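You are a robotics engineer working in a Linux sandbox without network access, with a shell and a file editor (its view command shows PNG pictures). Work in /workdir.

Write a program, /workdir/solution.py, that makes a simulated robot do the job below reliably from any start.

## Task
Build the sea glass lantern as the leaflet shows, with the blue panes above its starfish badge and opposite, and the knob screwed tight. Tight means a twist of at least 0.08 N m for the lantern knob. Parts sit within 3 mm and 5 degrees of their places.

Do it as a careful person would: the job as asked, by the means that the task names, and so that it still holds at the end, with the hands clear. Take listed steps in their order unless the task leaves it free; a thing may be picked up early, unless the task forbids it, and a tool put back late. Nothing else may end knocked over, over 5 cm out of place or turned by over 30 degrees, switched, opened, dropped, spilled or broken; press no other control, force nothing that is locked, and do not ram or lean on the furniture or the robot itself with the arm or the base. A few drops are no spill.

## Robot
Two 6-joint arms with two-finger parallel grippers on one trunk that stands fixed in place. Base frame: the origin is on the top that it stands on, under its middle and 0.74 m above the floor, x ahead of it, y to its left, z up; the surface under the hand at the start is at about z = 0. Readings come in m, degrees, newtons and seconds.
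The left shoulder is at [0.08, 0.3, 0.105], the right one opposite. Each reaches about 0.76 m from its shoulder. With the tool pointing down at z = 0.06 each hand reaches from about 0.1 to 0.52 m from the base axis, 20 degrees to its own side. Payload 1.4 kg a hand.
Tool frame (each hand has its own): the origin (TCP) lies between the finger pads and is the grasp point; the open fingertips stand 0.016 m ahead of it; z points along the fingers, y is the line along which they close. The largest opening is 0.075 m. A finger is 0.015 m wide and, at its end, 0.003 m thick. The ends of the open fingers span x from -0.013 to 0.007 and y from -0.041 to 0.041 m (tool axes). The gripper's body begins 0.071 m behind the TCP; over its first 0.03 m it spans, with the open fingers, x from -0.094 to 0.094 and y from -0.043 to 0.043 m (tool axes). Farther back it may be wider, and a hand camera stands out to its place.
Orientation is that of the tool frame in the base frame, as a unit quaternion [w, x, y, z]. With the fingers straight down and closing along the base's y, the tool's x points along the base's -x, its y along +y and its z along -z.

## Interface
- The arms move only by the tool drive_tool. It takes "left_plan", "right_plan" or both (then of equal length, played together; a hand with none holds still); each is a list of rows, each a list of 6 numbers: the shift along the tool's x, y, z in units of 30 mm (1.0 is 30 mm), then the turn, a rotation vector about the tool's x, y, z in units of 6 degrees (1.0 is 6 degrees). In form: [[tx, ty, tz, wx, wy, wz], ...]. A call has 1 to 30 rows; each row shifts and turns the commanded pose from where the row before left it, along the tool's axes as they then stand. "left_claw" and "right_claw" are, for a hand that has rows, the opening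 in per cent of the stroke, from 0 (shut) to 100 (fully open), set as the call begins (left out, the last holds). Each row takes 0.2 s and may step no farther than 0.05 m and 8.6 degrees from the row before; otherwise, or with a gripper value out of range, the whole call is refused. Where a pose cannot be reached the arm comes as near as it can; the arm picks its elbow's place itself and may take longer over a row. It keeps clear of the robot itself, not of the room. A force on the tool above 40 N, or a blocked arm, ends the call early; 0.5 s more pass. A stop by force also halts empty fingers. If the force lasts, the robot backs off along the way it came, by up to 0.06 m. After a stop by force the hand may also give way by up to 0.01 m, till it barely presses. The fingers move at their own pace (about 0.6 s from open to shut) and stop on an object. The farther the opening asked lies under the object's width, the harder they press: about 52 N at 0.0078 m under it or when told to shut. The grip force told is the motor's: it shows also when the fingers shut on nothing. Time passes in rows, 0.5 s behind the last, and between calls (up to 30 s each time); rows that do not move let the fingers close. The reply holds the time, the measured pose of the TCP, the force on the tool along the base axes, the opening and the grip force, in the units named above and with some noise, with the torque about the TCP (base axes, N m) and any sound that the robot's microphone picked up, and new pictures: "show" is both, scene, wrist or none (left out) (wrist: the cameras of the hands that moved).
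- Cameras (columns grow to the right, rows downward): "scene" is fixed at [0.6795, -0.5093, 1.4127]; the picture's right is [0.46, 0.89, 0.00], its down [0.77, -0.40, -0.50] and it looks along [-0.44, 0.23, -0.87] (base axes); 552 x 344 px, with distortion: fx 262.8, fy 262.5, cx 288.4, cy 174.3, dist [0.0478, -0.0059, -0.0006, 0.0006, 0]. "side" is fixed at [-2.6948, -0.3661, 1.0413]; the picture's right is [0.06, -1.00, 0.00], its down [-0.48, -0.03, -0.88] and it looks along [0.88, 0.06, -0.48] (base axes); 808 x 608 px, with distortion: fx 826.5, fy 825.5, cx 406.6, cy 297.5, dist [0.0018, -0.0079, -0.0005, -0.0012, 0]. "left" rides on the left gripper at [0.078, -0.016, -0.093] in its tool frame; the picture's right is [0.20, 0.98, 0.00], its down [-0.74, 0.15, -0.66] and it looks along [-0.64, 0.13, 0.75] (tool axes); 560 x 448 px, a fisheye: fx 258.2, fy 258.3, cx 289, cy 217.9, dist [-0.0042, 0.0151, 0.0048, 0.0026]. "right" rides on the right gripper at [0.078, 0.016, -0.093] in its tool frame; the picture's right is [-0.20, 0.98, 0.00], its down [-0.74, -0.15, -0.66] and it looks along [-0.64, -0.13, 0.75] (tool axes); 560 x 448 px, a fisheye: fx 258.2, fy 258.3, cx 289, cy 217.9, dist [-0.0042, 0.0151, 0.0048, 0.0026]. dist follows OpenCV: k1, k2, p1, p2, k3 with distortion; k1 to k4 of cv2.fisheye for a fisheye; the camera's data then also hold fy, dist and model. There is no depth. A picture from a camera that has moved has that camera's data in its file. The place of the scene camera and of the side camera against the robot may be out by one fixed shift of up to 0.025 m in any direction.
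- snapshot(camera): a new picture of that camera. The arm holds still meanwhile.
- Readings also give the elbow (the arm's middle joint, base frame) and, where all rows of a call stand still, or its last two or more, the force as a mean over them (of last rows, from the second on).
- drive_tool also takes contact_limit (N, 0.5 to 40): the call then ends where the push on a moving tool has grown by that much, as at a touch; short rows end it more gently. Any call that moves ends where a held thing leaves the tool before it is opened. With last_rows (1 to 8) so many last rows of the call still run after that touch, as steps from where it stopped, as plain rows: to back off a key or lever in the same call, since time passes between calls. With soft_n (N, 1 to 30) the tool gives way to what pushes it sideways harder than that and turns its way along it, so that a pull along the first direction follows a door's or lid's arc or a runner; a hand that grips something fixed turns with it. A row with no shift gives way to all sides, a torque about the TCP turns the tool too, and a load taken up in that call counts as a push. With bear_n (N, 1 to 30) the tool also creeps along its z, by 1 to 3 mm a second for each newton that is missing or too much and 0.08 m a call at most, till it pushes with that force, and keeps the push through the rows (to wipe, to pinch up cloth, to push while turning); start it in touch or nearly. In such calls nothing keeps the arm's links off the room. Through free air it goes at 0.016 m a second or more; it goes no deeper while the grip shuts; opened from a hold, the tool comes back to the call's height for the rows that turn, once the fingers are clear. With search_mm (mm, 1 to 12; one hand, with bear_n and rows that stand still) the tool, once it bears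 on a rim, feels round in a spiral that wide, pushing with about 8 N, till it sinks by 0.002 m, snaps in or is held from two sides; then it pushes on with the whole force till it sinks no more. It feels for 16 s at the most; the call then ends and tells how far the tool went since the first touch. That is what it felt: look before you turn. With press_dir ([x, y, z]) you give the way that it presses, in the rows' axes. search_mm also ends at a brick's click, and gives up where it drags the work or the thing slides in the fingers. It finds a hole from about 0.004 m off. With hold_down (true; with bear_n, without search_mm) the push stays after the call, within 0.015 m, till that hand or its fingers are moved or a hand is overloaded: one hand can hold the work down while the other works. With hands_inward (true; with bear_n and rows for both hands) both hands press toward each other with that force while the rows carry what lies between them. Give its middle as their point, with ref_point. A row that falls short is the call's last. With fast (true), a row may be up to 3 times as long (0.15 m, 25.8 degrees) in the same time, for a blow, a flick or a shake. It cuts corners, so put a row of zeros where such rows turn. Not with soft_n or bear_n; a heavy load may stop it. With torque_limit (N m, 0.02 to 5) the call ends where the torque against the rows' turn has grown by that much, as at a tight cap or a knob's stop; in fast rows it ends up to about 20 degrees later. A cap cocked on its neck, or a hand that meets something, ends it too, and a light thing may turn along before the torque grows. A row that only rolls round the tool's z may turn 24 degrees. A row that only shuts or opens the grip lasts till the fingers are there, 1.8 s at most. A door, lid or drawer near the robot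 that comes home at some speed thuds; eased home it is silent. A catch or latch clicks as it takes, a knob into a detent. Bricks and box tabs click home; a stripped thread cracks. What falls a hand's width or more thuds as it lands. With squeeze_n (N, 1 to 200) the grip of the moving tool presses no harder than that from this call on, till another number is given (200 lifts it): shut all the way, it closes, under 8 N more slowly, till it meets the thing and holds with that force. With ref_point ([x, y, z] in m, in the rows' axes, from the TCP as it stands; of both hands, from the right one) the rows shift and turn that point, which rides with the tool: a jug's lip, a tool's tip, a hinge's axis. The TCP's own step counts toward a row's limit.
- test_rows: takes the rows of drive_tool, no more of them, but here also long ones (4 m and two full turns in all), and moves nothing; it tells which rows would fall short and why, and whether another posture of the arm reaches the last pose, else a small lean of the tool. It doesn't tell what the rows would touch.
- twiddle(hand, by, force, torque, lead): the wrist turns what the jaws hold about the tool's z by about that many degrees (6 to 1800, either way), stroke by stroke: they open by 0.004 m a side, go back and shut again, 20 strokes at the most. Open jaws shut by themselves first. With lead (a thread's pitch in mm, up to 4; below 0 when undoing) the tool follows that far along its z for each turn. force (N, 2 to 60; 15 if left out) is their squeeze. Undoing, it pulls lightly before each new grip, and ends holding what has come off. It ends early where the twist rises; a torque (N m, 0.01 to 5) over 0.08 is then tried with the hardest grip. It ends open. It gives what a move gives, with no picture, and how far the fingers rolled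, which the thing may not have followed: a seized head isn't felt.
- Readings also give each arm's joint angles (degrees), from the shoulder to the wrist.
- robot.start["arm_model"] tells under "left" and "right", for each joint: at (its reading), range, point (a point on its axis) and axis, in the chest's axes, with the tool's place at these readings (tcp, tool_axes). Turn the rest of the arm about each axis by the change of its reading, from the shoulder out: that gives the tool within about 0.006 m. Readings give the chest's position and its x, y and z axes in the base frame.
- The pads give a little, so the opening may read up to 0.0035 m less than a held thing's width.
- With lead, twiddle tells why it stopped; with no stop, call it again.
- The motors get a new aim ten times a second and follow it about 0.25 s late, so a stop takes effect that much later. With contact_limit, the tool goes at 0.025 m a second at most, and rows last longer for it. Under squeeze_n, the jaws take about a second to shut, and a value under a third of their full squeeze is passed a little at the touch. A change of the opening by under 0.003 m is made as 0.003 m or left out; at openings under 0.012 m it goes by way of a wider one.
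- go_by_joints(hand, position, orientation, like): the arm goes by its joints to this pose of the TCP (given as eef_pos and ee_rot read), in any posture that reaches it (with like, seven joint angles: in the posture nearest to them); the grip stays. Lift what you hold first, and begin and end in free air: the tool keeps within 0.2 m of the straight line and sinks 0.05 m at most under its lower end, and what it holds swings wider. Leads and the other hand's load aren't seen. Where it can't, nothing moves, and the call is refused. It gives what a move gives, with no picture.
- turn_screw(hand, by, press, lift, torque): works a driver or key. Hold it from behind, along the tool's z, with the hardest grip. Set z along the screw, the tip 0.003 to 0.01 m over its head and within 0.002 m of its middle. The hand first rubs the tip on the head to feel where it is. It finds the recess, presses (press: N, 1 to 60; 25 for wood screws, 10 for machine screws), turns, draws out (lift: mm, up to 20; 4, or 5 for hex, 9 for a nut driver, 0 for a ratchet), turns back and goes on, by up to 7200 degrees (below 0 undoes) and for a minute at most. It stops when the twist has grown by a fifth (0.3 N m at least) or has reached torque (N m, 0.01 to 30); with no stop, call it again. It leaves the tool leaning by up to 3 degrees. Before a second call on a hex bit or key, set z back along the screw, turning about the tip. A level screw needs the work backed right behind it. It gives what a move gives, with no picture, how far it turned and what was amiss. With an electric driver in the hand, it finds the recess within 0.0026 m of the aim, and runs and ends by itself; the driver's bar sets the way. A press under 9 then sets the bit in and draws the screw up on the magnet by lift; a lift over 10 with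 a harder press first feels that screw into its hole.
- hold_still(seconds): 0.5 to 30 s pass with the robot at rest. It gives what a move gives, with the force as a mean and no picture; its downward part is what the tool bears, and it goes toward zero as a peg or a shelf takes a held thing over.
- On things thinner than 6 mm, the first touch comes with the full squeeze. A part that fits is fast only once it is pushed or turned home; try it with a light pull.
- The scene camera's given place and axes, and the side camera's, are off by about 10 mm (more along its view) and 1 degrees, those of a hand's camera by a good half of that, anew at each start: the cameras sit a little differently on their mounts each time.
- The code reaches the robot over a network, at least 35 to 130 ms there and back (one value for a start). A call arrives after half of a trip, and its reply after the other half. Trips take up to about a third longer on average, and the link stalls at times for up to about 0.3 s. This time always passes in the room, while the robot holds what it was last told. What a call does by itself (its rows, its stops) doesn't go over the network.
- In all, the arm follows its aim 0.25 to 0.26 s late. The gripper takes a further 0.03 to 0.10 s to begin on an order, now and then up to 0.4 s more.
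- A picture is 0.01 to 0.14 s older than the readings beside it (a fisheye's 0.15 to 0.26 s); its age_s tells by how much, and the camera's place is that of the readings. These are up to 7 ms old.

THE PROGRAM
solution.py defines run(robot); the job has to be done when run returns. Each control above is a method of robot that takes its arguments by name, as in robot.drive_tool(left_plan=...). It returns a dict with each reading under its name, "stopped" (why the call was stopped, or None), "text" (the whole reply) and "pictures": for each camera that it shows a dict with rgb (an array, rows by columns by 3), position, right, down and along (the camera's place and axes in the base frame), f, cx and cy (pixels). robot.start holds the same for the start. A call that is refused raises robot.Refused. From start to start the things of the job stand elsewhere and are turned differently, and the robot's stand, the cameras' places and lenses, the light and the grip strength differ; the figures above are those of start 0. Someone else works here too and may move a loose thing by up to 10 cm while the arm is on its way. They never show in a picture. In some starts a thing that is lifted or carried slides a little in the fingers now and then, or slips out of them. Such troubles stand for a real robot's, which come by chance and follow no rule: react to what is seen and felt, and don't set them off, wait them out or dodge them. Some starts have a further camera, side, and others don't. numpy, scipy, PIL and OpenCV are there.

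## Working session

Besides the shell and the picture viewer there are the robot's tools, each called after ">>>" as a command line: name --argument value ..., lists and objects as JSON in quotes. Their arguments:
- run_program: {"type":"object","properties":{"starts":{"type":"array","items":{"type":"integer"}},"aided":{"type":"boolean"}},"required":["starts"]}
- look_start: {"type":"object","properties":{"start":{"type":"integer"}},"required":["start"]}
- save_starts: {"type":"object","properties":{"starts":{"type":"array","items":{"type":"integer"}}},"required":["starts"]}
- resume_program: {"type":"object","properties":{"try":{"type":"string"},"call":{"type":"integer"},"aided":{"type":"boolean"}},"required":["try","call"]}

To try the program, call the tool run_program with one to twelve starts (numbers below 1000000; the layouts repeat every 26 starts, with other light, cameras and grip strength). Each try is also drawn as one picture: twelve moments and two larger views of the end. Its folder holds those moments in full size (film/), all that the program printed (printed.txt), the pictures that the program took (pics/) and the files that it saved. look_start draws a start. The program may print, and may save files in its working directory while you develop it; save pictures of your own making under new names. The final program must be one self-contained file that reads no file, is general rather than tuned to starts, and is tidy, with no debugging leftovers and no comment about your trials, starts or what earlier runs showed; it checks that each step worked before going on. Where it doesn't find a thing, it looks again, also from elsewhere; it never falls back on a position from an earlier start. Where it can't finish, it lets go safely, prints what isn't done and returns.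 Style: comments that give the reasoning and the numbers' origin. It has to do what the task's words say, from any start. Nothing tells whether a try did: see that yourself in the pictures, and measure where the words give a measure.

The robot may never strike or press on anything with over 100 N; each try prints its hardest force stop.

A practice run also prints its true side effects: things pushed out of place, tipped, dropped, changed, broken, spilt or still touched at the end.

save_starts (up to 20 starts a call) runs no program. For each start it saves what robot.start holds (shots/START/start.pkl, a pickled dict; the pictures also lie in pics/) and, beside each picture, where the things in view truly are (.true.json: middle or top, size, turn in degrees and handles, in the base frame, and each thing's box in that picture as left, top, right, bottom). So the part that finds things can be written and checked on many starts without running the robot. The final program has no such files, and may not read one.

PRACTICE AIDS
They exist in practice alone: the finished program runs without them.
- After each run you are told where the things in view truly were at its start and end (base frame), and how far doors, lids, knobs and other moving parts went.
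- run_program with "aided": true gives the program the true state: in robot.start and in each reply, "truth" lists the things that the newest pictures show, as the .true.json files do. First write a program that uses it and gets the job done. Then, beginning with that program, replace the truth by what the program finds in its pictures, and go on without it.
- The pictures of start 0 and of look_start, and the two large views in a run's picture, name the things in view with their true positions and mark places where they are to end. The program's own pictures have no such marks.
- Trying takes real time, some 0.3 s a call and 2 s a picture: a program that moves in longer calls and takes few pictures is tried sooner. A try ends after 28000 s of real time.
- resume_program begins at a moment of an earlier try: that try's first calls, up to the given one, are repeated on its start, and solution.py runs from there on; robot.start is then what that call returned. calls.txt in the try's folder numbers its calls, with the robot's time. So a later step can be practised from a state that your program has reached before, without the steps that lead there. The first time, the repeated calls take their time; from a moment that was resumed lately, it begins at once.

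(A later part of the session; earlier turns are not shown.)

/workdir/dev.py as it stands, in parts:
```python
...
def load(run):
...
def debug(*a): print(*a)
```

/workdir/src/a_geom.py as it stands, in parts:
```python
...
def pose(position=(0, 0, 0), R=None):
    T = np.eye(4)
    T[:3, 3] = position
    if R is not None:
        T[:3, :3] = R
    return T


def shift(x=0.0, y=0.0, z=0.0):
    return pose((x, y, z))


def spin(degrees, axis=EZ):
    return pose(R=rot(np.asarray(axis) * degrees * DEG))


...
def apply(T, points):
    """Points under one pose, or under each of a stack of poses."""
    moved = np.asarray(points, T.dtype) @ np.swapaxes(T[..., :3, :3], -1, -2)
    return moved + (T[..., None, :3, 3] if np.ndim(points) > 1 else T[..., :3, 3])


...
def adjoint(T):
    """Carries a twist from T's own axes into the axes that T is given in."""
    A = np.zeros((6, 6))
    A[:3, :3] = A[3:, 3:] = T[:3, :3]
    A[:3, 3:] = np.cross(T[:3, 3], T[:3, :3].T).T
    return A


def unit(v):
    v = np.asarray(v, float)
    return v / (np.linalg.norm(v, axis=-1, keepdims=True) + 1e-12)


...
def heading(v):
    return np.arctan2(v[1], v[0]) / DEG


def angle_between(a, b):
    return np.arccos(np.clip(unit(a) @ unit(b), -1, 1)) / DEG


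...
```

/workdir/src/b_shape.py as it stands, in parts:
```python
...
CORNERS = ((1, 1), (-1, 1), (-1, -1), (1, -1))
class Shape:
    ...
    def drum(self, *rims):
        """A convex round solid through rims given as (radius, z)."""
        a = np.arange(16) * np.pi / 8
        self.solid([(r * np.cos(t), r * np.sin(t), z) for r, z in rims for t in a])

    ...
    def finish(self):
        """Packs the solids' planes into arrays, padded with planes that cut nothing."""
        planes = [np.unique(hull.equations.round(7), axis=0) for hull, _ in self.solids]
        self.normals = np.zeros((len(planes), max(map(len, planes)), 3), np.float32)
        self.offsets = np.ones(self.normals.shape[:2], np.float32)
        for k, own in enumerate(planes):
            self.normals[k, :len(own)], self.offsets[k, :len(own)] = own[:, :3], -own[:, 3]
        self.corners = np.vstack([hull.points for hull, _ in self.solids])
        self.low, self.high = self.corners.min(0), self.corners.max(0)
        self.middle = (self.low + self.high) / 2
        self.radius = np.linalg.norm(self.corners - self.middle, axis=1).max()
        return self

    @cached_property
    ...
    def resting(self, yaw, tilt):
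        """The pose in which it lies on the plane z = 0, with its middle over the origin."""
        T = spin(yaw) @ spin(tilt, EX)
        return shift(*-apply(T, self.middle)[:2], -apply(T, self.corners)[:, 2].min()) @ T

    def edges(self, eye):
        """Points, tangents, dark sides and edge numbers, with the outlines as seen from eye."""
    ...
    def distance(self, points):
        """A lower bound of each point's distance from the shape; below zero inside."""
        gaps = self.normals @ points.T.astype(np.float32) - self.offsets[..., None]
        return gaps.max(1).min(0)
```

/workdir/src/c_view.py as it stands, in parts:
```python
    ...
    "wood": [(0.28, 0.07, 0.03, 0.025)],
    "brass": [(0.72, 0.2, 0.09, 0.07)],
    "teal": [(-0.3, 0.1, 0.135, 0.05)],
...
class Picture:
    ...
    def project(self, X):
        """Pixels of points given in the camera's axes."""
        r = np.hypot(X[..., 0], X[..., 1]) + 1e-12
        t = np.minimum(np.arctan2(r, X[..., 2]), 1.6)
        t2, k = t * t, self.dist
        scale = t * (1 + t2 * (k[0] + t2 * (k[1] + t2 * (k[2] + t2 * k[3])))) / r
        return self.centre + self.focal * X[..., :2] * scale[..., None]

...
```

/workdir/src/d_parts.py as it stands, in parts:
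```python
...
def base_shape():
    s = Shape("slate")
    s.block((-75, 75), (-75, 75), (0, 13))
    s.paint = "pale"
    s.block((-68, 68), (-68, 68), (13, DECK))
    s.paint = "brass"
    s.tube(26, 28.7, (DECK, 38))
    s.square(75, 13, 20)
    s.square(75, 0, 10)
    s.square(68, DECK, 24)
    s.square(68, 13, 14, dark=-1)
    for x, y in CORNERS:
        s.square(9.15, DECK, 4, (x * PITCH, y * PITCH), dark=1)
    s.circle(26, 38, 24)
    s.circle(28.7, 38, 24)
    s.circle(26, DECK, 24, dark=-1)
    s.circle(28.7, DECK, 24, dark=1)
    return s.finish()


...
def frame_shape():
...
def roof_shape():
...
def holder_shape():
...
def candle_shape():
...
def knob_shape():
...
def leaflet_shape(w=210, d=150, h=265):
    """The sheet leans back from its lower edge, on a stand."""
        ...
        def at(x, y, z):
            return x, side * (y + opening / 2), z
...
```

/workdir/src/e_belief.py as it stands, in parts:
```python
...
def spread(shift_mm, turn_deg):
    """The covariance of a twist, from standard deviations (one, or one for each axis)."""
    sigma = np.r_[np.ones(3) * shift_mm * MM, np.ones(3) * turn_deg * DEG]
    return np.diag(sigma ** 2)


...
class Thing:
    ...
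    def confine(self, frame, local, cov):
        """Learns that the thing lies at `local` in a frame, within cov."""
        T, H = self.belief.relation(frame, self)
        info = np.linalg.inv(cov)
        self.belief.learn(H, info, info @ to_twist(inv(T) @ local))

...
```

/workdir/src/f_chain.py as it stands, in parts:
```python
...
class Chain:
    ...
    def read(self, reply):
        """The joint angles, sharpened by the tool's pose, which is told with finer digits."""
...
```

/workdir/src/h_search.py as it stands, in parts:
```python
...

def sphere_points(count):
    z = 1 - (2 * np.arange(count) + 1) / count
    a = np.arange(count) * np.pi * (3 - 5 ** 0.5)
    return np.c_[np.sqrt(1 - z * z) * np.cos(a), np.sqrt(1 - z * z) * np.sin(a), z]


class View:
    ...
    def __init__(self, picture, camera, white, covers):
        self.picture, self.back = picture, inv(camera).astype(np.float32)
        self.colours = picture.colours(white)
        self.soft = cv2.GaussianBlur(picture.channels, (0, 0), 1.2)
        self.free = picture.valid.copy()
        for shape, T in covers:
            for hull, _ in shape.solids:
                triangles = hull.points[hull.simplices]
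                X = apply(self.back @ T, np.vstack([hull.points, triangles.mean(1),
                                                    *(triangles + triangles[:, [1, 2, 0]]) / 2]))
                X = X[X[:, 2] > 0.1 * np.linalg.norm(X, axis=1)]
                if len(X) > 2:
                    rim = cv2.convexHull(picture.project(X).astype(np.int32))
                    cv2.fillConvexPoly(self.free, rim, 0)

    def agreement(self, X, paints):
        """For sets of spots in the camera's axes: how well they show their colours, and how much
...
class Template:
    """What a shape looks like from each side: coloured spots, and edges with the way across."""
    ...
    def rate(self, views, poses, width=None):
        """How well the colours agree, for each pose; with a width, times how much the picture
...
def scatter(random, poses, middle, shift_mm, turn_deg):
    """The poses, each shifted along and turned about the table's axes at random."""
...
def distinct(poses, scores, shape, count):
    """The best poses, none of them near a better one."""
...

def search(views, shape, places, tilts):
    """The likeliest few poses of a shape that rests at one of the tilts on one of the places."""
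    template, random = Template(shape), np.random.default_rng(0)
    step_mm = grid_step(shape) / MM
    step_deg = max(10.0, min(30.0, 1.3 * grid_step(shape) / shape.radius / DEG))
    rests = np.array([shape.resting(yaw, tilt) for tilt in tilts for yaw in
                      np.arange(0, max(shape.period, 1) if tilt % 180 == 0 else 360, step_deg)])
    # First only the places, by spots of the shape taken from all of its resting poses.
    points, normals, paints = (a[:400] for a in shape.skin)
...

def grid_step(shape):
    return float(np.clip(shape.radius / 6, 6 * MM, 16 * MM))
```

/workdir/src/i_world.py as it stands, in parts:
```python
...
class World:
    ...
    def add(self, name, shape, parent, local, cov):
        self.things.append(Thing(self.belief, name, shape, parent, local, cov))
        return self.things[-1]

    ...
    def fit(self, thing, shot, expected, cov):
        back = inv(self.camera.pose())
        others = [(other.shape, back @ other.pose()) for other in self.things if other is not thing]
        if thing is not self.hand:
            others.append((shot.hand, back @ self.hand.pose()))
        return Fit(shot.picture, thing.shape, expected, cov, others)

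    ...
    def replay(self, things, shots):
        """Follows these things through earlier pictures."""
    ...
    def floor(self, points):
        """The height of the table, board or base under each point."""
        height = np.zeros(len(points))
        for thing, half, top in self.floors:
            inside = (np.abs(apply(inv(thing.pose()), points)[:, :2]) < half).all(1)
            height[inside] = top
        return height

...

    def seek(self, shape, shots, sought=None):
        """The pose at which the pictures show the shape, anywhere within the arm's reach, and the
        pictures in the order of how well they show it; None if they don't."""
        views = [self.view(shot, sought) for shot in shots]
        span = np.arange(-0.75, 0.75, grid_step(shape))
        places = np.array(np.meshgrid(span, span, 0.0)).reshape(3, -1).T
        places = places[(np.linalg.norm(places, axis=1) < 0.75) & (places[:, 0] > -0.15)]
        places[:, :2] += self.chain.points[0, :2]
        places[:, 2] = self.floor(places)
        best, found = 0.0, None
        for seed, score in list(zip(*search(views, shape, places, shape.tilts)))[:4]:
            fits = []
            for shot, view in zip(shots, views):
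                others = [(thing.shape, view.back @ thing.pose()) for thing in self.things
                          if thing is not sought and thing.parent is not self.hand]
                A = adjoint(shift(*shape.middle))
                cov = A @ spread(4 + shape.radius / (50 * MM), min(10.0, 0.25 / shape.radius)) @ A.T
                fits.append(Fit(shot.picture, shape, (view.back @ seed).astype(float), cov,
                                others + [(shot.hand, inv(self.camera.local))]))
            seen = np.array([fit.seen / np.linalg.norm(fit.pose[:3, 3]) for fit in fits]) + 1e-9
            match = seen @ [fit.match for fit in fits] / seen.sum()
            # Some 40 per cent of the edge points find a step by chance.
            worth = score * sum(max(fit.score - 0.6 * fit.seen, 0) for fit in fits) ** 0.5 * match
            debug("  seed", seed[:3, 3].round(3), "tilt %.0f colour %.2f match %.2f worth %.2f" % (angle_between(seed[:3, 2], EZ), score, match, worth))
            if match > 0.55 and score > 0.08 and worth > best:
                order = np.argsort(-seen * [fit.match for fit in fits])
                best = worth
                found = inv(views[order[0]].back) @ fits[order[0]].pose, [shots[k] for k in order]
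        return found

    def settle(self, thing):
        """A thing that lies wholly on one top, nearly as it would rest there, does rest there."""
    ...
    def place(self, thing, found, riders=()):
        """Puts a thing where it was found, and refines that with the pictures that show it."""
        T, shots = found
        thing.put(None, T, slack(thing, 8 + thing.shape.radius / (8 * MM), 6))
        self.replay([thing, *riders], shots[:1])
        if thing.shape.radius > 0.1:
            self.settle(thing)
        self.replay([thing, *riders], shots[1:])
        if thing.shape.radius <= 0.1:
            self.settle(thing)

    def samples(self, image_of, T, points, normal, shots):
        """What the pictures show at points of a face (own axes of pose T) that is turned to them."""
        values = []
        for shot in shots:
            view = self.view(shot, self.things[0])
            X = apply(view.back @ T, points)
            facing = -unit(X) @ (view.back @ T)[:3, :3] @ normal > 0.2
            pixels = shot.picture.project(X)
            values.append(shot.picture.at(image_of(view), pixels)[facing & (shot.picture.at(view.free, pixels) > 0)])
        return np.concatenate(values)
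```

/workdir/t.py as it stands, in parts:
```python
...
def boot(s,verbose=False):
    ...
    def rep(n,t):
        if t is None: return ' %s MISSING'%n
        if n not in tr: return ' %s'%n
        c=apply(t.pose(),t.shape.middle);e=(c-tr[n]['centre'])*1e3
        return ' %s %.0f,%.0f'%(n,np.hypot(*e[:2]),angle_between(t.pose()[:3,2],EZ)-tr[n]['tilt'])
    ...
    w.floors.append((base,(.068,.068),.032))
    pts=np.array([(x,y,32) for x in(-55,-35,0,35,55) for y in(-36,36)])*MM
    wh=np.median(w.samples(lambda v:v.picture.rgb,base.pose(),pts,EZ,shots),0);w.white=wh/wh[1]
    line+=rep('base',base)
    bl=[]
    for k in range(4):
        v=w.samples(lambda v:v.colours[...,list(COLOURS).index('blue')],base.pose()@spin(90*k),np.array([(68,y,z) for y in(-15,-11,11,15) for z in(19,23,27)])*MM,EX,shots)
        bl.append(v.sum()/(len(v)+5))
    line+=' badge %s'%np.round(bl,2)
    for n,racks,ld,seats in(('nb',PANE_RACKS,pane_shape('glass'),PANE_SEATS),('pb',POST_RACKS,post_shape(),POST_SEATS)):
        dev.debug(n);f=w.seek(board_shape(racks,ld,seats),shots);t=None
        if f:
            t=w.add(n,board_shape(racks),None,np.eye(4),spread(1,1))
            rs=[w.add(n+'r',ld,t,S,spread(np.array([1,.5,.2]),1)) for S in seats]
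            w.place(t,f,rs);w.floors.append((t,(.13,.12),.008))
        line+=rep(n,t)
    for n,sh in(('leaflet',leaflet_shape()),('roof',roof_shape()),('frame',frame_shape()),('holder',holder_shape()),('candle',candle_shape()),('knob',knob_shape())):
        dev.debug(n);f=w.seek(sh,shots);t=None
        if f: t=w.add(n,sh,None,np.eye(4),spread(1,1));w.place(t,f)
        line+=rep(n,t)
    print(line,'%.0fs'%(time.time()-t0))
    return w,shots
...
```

View /workdir/v/a.png

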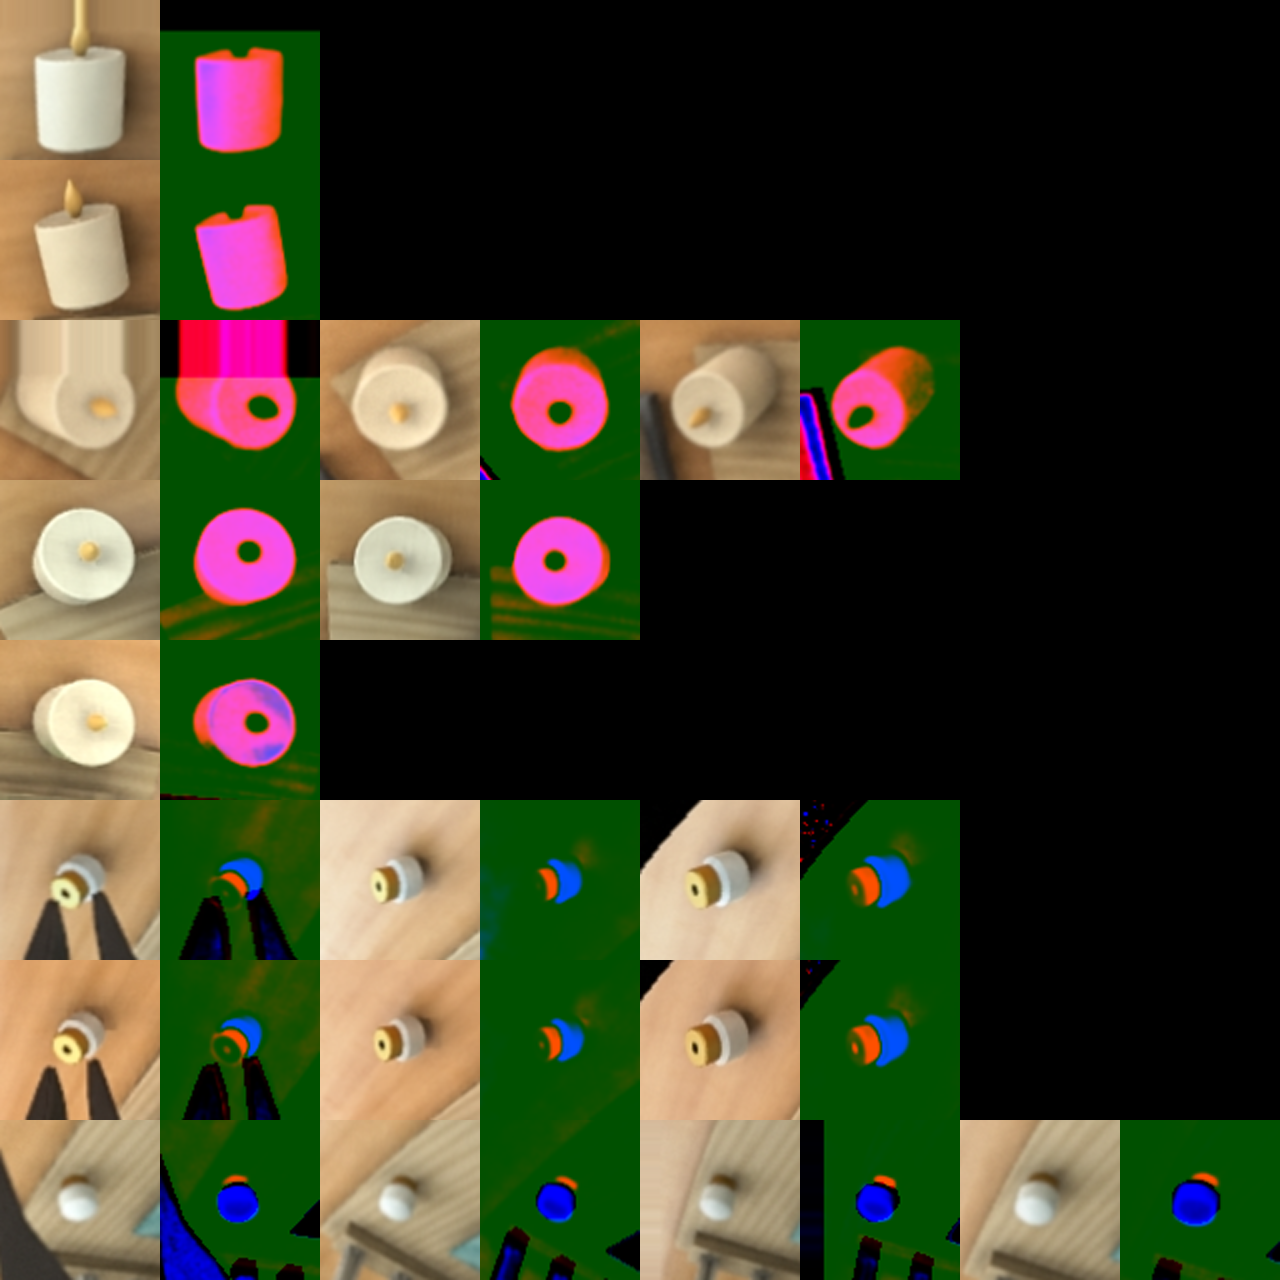

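```bash
cd /workdir; python t.py v 19 11 | grep -A5 -E "^(pb|candle|leaflet)" | cut -c1-110; python - <<'E'
from t import *
for s,k,c in ((19,0,None),(3,0,None),(10,0,None)):
    V=[v for v in load(f'runs/007_start{s}') if v['hand']=='right']
    im=V[k]['meta']['rgb'].astype(float)
    sub=im[150:220,250:320]; w={19:(.99,1,.96),3:(1.08,1,.88),10:(1.02,1,.92)}[s]
    r,g,b=np.moveaxis(sub/w,2,0);top=np.maximum(np.maximum(r,g),b);wa=(r-b)/top;gr=(g-(r+b)/2)/top
    m=gr>0.1
    print(s,m.sum(),np.percentile(wa[m],[5,25,50,75,95]),np.percentile(gr[m],[5,25,50,75,95]), 'bg',np.median(wa),np.median(gr))
E
```

```text
pb
  seed [ 0.59  -0.33  -0.001] tilt 1 colour 0.20 match 0.92 worth 6.42
  seed [ 0.719 -0.467 -0.   ] tilt 2 colour 0.18 match 0.85 worth 4.95
  seed [ 0.265  0.018 -0.032] tilt 2 colour 0.14 match 0.39 worth 0.36
  seed [ 0.561 -0.44  -0.008] tilt 1 colour 0.12 match 0.51 worth 1.09
leaflet
  seed [ 0.582 -0.096  0.006] tilt 2 colour 0.40 match 0.97 worth 4.64
roof
  seed [ 0.52  -0.309  0.007] tilt 1 colour 0.39 match 0.83 worth 6.73
  seed [ 0.562 -0.324 -0.024] tilt 10 colour 0.18 match 0.54 worth 0.89
  seed [ 0.451 -0.309  0.041] tilt 14 colour 0.17 match 0.38 worth 0.36
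--
candle
  seed [ 0.475 -0.83   0.014] tilt 89 colour 0.20 match 0.37 worth 0.24
  seed [ 0.464 -0.812  0.021] tilt 100 colour 0.19 match 0.39 worth 0.26
  seed [ 0.47  -0.747  0.03 ] tilt 111 colour 0.19 match 0.41 worth 0.28
  seed [ 0.469 -0.821  0.016] tilt 85 colour 0.19 match 0.36 worth 0.23
knob
--
pb
  seed [ 0.57  -0.354 -0.012] tilt 4 colour 0.19 match 0.80 worth 4.54
  seed [ 0.687 -0.477 -0.002] tilt 1 colour 0.18 match 0.88 worth 5.22
  seed [ 0.727 -0.439 -0.009] tilt 3 colour 0.14 match 0.67 worth 2.43
  seed [ 0.478 -0.454 -0.006] tilt 2 colour 0.13 match 0.54 worth 1.40
leaflet
  seed [ 0.522 -0.079  0.006] tilt 2 colour 0.38 match 0.98 worth 4.37
  seed [ 0.749  0.132 -0.001] tilt 2 colour 0.34 match 0.63 worth 0.97
roof
  seed [ 0.562 -0.273  0.003] tilt 3 colour 0.38 match 0.82 worth 6.62
  seed [ 0.592 -0.272 -0.014] tilt 3 colour 0.23 match 0.71 worth 2.78
--
candle
  seed [ 0.201 -0.608  0.031] tilt 120 colour 0.22 match 0.53 worth 0.51
  seed [ 0.218 -0.591 -0.006] tilt 60 colour 0.21 match 0.53 worth 0.48
  seed [ 0.427 -0.81   0.017] tilt 94 colour 0.21 match 0.45 worth 0.41
  seed [ 0.446 -0.839  0.007] tilt 83 colour 0.20 match 0.35 worth 0.23
knob
19 144 [0.214 0.225 0.265 0.432 0.68 ] [0.101 0.107 0.115 0.122 0.161] bg 0.3349883177570094 0.0005646585974968826
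3 163 [0.253 0.268 0.302 0.445 0.763] [0.109 0.129 0.143 0.149 0.173] bg 0.39461883408071746 0.00017152658662093114
10 29 [0.576 0.617 0.625 0.65  0.661] [0.101 0.104 0.109 0.116 0.134] bg 0.41304347826086957 -0.0015014221861032523
```

```bash
cd /workdir; python - <<'E'
p='src/h_search.py'; s=open(p).read()
i=s.index('def search(')
s=s[:i]+'''def grid_step(shape):
    return float(np.clip(shape.radius / 6, 6 * MM, 16 * MM))


def likely_places(views, shape, rests, grid, count):
    """Sifts a grid of places (rows, columns, 3) with spots taken from all resting poses."""
    random = np.random.default_rng(0)
    points, normals, paints = (a[:400] for a in shape.skin)
    poses = rests[random.integers(len(rests), size=len(points))]
    up = np.argsort(-(poses[:, 2, :3] * normals).sum(1) + random.random(len(points)))[:20]
    spots = (poses[up, :3, :3] @ points[up, :, None])[..., 0] + poses[up, :3, 3]
    places = grid.reshape(-1, 3)
    total, weight = np.zeros((2, len(places)))
    for view in views:
        middles = view.picture.project(apply(view.back, places + spots.mean(0)))
        near = np.flatnonzero(np.abs(middles - view.picture.centre).max(1) < 300)
        value, share = view.agreement(apply(view.back, places[near, None] + spots), paints[up])
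        if shape.radius < SMALL:
            # Walls and glare have pale colours too, but no sharp edges.
            value *= view.picture.at(view.busy, middles[near])
        total[near] += share * value
        weight[near] += share
    score = (total / (weight + 0.25)).reshape(grid.shape[:2]).astype(np.float32)
    if shape.radius < SMALL:
        # No one patch may crowd out the others: only its best place and those around count.
        patch = np.ones((5, 5), np.uint8)
        score = cv2.dilate(score * (score == cv2.dilate(score, np.ones((7, 7), np.uint8))), patch)
    return places[np.argsort(-score.ravel())[:count]]


def search(views, shape, grid):
    """The likeliest few poses of a shape that rests on one of the grid's places."""
    template, random = Template(shape), np.random.default_rng(0)
    step_mm = grid_step(shape) / MM
    step_deg = np.clip(1.3 * grid_step(shape) / shape.radius / DEG, 10, 30)
    rests = np.array([shape.resting(yaw, tilt) for tilt in shape.tilts for yaw in
                      np.arange(0, max(shape.period, 1) if tilt % 180 == 0 else 360, step_deg)])
    places = likely_places(views, shape, rests, grid, min(1200, 20000 // len(rests)))
    poses = np.tile(rests, (len(places), 1, 1))
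    poses[:, :3, 3] += np.repeat(places, len(rests), 0)
    scores = np.concatenate([template.rate(views, part, 0.5 * step_mm * MM)
                             for part in np.array_split(poses, len(poses) // 2000 + 1)])
    seeds = distinct(poses, scores, shape, 24)[0]
    # A small thing may lean on a board's edge; a large one only seems aslant, as the camera errs.
    aslant = 20 if shape.radius < SMALL else 2.5
    for share in (0.6, 0.5, 0.3, 0.2):
        poses = scatter(random, np.repeat(seeds, 1600 // len(seeds), 0), shape.middle,
                        share * np.array([step_mm, step_mm, 6]),
                        share * np.array([aslant, aslant, step_deg])).reshape(len(seeds), -1, 4, 4)
        poses[:, 0] = seeds
        width = max(2, 0.7 * share * step_mm) * MM
        scores = template.rate(views, poses.reshape(-1, 4, 4), width).reshape(len(seeds), -1)
        seeds, scores = distinct(poses[np.arange(len(seeds)), scores.argmax(1)], scores.max(1),
                                 shape, max(6, len(seeds) * 2 // 3))
    return seeds, scores
'''
s=s.replace('''        self.free = picture.valid.copy()
''','''        steps = np.linalg.norm(np.gradient(self.soft, axis=(0, 1)), axis=(0, 3))
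        steps = cv2.dilate(steps * picture.valid, np.ones((25, 25), np.uint8))
        self.busy = steps / (steps + 8)
        self.free = picture.valid.copy()
''')
s=s.replace('''def sphere_points''','''SMALL = 0.05        # the radius under which a thing counts as small


def sphere_points''')
open(p,'w').write(s)
p='src/i_world.py'; s=open(p).read()
s=s.replace('''        span = np.arange(-0.75, 0.75, grid_step(shape))
        places = np.array(np.meshgrid(span, span, 0.0)).reshape(3, -1).T
        places = places[(np.linalg.norm(places, axis=1) < 0.75) & (places[:, 0] > -0.15)]
        places[:, :2] += self.chain.points[0, :2]
        places[:, 2] = self.floor(places)
''','''        x, y = np.meshgrid(np.arange(-0.1, 0.72, grid_step(shape)),
                           np.arange(-0.5, 0.6, grid_step(shape)))
        places = np.c_[x.ravel(), y.ravel(), 0 * x.ravel()] + self.chain.points[0] * (1, 1, 0)
        places[:, 2] = self.floor(places)
''').replace('search(views, shape, places, shape.tilts)))[:4]','search(views, shape, places.reshape(*x.shape, 3))))[:5]')
s=s.replace('''cov = A @ spread(4 + shape.radius / (50 * MM), min(10.0, 0.25 / shape.radius)) @ A.T''','''cov = A @ spread(4 + shape.radius / (40 * MM), np.clip(0.25 / shape.radius, 2, 10)) @ A.T''')
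s=s.replace('''        if thing.shape.radius <= 0.1:
            self.settle(thing)
''','')
open(p,'w').write(s)
p='src/c_view.py'; s=open(p).read()
s=s.replace('''"brass": [(0.72, 0.2, 0.09, 0.07)],''','''"brass": [(0.72, 0.2, 0.09, 0.07), (0.33, 0.12, 0.135, 0.04)],      # dull, and shining
    "flame": [(0.48, 0.12, 0.04, 0.04)],''')
open(p,'w').write(s)
p='src/d_parts.py'; s=open(p).read()
s=s.replace('''    s.paint = "brass"
    s.drum((2, 41)''','''    s.paint = "flame"
    s.drum((2, 41)''')
open(p,'w').write(s)
p='t.py'; s=open(p).read()
s=s.replace('''    for n,racks,ld,seats in''','''    def small(L):
      line=''
      for n,sh in L:
        dev.debug(n);f=w.seek(sh,shots);t=None
        if f: t=w.add(n,sh,None,np.eye(4),spread(1,1));w.place(t,f)
        if t and w.floors[1:]: w.settle(t)
        line+=rep(n,t)
      return line
    line+=small((('leaflet',leaflet_shape()),('roof',roof_shape()),('frame',frame_shape())))
    for n,racks,ld,seats in''')
i=s.index("    for n,sh in(('leaflet'");j=s.index("    print(line,'%.0fs'")
s=s[:i]+"    line+=small((('holder',holder_shape()),('candle',candle_shape()),('knob',knob_shape())))\n"+s[j:]
s=s.replace("c=apply(t.pose(),t.shape.middle);e=","B=w.things[0].pose();B=B@spin(-90*round((heading(B[:3,0])+45)/90))@inv(pose((*tr['base']['centre'][:2],0))@spin(-45));c=apply(inv(B)@t.pose(),t.shape.middle);e=")
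s=s.replace("    line+=' badge %s'%np.round(bl,2)","    line+=' badge %.2f'%max(bl)")
open(p,'w').write(s)
E
export OMP_NUM_THREADS=1 OPENBLAS_NUM_THREADS=1; (python t.py q 0 3 4 10 11 16 > v/o1 &  python t.py q 18 19 20 21 22 25 > v/o2; wait); cat v/o1 v/o2
```

```text
0: base 0,0 badge 0.85 leaflet roof 2,1 frame 1,0 nb 16,0 pb 1,0 holder 1,0 candle 1,1 knob 0,3 18s
3: base 0,0 badge 0.87 leaflet roof 1,0 frame 1,0 nb 2,0 pb 1,0 holder 1,0 candle 1,1 knob 0,-0 17s
4: base 0,0 badge 0.70 leaflet roof 1,1 frame 1,0 nb 1,0 pb 1,0 holder 2,-0 candle 0,1 knob 1,0 18s
10: base 0,0 badge 0.89 leaflet roof 2,0 frame 1,0 nb 1,0 pb 1,0 holder 5,41 candle 1,0 knob 2,-0 17s
11: base 0,0 badge 0.89 leaflet roof 0,0 frame 1,0 nb 2,0 pb 1,0 holder 2,0 candle 1,-0 knob 1,30 18s
16: base 0,0 badge 0.84 leaflet roof 1,0 frame 1,0 nb 3,0 pb 1,0 holder 1,180 candle 1,1 knob 1,56 17s
18: base 0,0 badge 0.85 leaflet roof 2,1 frame 1,0 nb 2,0 pb 1,0 holder 0,-0 candle 1,0 knob 2,32 18s
19: base 0,0 badge 0.85 leaflet roof 1,1 frame 1,0 nb 0,0 pb 1,0 holder 0,0 candle 0,1 knob 0,4 18s
20: base 0,0 badge 0.83 leaflet roof 1,0 frame 1,0 nb 0,0 pb 2,0 holder 1,0 candle 1,0 knob 2,5 17s
21: base 0,0 badge 0.85 leaflet roof 0,0 frame 1,0 nb 0,0 pb 1,0 holder 5,41 candle 1,0 knob 2,0 18s
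22: base 0,0 badge 0.78 leaflet roof 1,0 frame 1,0 nb 2,0 pb 1,0 holder 2,0 candle 7,9 knob 1,0 17s
25: base 0,0 badge 0.87 leaflet roof 2,1 frame 1,0 nb 10,0 pb 2,0 holder 1,0 candle 1,1 knob 3,30 17s
```

```bash
cd /workdir; python - <<'E'
p='src/h_search.py'; s=open(p).read()
s=s.replace('''def search(views, shape, grid):
    """The likeliest few poses of a shape that rests on one of the grid's places."""''','''def search(views, shape, grid, aslant):
    """The likeliest few poses of a shape that rests on one of the grid's places. aslant(poses)
    tells by how many degrees it may lean there."""''')
s=s.replace('''    # A small thing may lean on a board's edge; a large one only seems aslant, as the camera errs.
    aslant = 20 if shape.radius < SMALL else 2.5
    for share in (0.6, 0.5, 0.3, 0.2):
        poses = scatter(random, np.repeat(seeds, 1600 // len(seeds), 0), shape.middle,
                        share * np.array([step_mm, step_mm, 6]),
                        share * np.array([aslant, aslant, step_deg])).reshape(len(seeds), -1, 4, 4)
''','''    for share in (0.6, 0.5, 0.3, 0.2):
        turns = np.outer(aslant(seeds), (1, 1, 0)) + step_deg * EZ
        poses, turns = (np.repeat(a, 1600 // len(seeds), 0) for a in (seeds, turns))
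        poses = scatter(random, poses, shape.middle, share * np.array([step_mm, step_mm, 4]),
                        share * turns).reshape(len(seeds), -1, 4, 4)
''')
open(p,'w').write(s)
p='src/i_world.py'; s=open(p).read()
i=s.index('    def seek(');j=s.index('    def samples(')
s=s[:i]+'''    def leaning(self, shape, T, sought):
        """Whether a thing at this pose lies across a step or against another thing."""
        corners = apply(T, shape.corners)
        around = np.vstack([corners + 3 * MM * np.array([x, y, 0]) for x, y in CORNERS])
        if not shape.loose:
            return False
        return np.ptp(self.floor(around)) > 0 or any(
            thing.shape.distance(apply(inv(thing.pose()), corners + (0, 0, 2 * MM))).min() < 0
            for thing in self.things if thing is not sought and thing.shape.radius < 0.1)

    def doubt(self, shape, T, sought, shift_mm):
        """The covariance of a pose that a search has given."""
        A = adjoint(inv(T) @ shift(*apply(T, shape.middle)))
        turn = np.clip(0.25 / shape.radius, 2, 10)
        tilt = turn if self.leaning(shape, T, sought) else 2
        return A @ spread(shift_mm, np.array([tilt, tilt, turn])) @ A.T

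    def seek(self, shape, shots, sought=None, near=None):
        """The pose at which the pictures show the shape, anywhere within the arm's reach or near
        a point, and the pictures in the order of how well they show it; None if they don't."""
        views, step = [self.view(shot, sought) for shot in shots], grid_step(shape)
        if near is None:
            x, y = np.meshgrid(np.arange(-0.1, 0.72, step), np.arange(-0.5, 0.6, step))
        else:
            x, y = np.meshgrid(*[np.arange(-0.13, 0.13, step)] * 2)
        places = np.c_[x.ravel(), y.ravel(), 0 * x.ravel()]
        places[:, :2] += (self.chain.points[0] if near is None else near)[:2]
        places[:, 2] = self.floor(places)

        def aslant(poses):
            return [min(20, 0.7 / shape.radius) if self.leaning(shape, T, sought) else 1.5
                    for T in poses]

        best, found = 0.0, None
        for seed, score in list(zip(*search(views, shape, places.reshape(*x.shape, 3), aslant)))[:6]:
            cov = self.doubt(shape, seed, sought, 3 + shape.radius / (40 * MM))
            fits = []
            for shot, view in zip(shots, views):
                others = [(thing.shape, view.back @ thing.pose()) for thing in self.things
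                          if thing is not sought and thing.parent is not self.hand]
                fits.append(Fit(shot.picture, shape, view.back @ seed, cov,
                                others + [(shot.hand, inv(self.camera.local))]))
            seen = np.array([fit.seen / np.linalg.norm(fit.pose[:3, 3]) for fit in fits]) + 1e-9
            match = seen @ [fit.match for fit in fits] / seen.sum()
            # Some 40 per cent of the edge points find a step by chance.
            worth = score * match * sum(max(fit.score - 0.6 * fit.seen, 0) for fit in fits) ** 0.5
            debug("  seed", seed[:3, 3].round(3), "tilt %.0f colour %.2f match %.2f worth %.2f" % (angle_between(seed[:3, 2], EZ), score, match, worth))
            if match > 0.55 and worth > max(best, 1.0):
                order = np.argsort(-seen * [fit.match for fit in fits])
                best, found = worth, (seed, [shots[k] for k in order])
        return found

    def settle(self, thing):
        """A thing that lies wholly on one top, nearly as it would rest there, does rest there."""
        T, shape = thing.pose(), thing.shape
        tilt = angle_between(T[:3, 2], EZ)
        rest = min(shape.tilts, key=lambda rest: abs(rest - tilt))
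        if abs(tilt - rest) > 12 or self.leaning(shape, T, thing):
            return
        middle = apply(T, shape.middle)
        turn = spin(rest - tilt, unit(np.cross(EZ, T[:3, 2])))
        level = shift(*middle) @ turn @ shift(*-middle) @ T
        level[2, 3] -= apply(level, shape.corners)[:, 2].min()
        level[2, 3] += self.floor(middle[None])[0] if shape.loose else 0
        if abs(level[2, 3] - T[2, 3]) < 8 * MM + 0.2 * shape.radius:
            A = adjoint(inv(level) @ shift(*apply(level, shape.middle)))
            if rest % 180:      # on its side it may still roll, and its shape is known less well
                cov = A @ spread(np.array([500, 500, 0.6]), np.array([2, 2, 200])) @ A.T \\
                    + spread(0, np.array([0, 0, 200 * (shape.period == 0)]))
            else:
                cov = A @ spread(np.array([500, 500, 0.2]), np.array([0.1, 0.1, 200])) @ A.T
            thing.confine(None, level, cov)

    def place(self, thing, found, riders=()):
        """Puts a thing where it was found, and refines that with the pictures that show it."""
        T, shots = found
        thing.put(None, T, self.doubt(thing.shape, T, thing, 4 + thing.shape.radius / (8 * MM)))
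        self.replay([thing, *riders], shots[:1])
        if not thing.shape.loose:
            self.settle(thing)
        self.replay([thing, *riders], shots[1:])

'''+s[j:]
open(p,'w').write(s)
p='src/b_shape.py'; s=open(p).read()
s=s.replace('''        self.radius = np.linalg.norm(self.corners - self.middle, axis=1).max()
''','''        self.radius = np.linalg.norm(self.corners - self.middle, axis=1).max()
        self.loose = self.radius < 0.1      # a part, not the base, a board or the leaflet
''')
open(p,'w').write(s)
E
export OMP_NUM_THREADS=1 OPENBLAS_NUM_THREADS=1; (python t.py q 0 3 4 10 11 16 > v/o1 &  python t.py q 18 19 20 21 22 25 > v/o2; wait); cat v/o1 v/o2
```

```text
0: base 0,0 badge 0.87 leaflet roof 1,1 frame 1,0 nb 1,0 pb 0,0 holder 1,0 candle 2,0 knob 0,1 17s
3: base 0,0 badge 0.86 leaflet roof 1,1 frame 1,0 nb 2,0 pb 1,0 holder 1,0 candle 1,2 knob 1,-0 17s
4: base 0,0 badge 0.72 leaflet roof 1,0 frame 1,0 nb 2,0 pb 1,0 holder 2,-0 candle 1,1 knob 0,0 18s
10: base 0,0 badge 0.89 leaflet roof 2,1 frame 1,0 nb 2,0 pb 1,0 holder 1,0 candle 1,0 knob 2,-33 18s
11: base 0,0 badge 0.89 leaflet roof 0,0 frame 1,0 nb 0,0 pb 0,0 holder 1,0 candle 1,0 knob 1,3 18s
16: base 0,0 badge 0.84 leaflet roof 1,0 frame 1,0 nb 3,0 pb 1,0 holder 1,0 candle 1,1 knob 2,0 17s
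18: base 0,0 badge 0.85 leaflet roof 2,1 frame 1,0 nb 1,0 pb 1,0 holder 1,7 candle 1,0 knob 2,5 18s
19: base 0,0 badge 0.85 leaflet roof 1,1 frame 1,0 nb 6,0 pb 2,0 holder 1,0 candle 1,1 knob 1,1 18s
20: base 0,0 badge 0.83 leaflet roof 1,0 frame 1,0 nb 10,0 pb 2,0 holder 1,0 candle 1,5 knob 2,5 19s
21: base 0,0 badge 0.85 leaflet roof 1,0 frame 1,0 nb 3,0 pb 1,0 holder 1,0 candle 0,0 knob 2,0 17s
22: base 0,0 badge 0.80 leaflet roof 1,0 frame 1,0 nb 2,0 pb 1,0 holder 2,0 candle 7,9 knob 1,0 18s
25: base 0,0 badge 0.87 leaflet roof 2,1 frame 1,0 nb 2,0 pb 1,0 holder 1,0 candle 0,1 knob 1,0 17s
```

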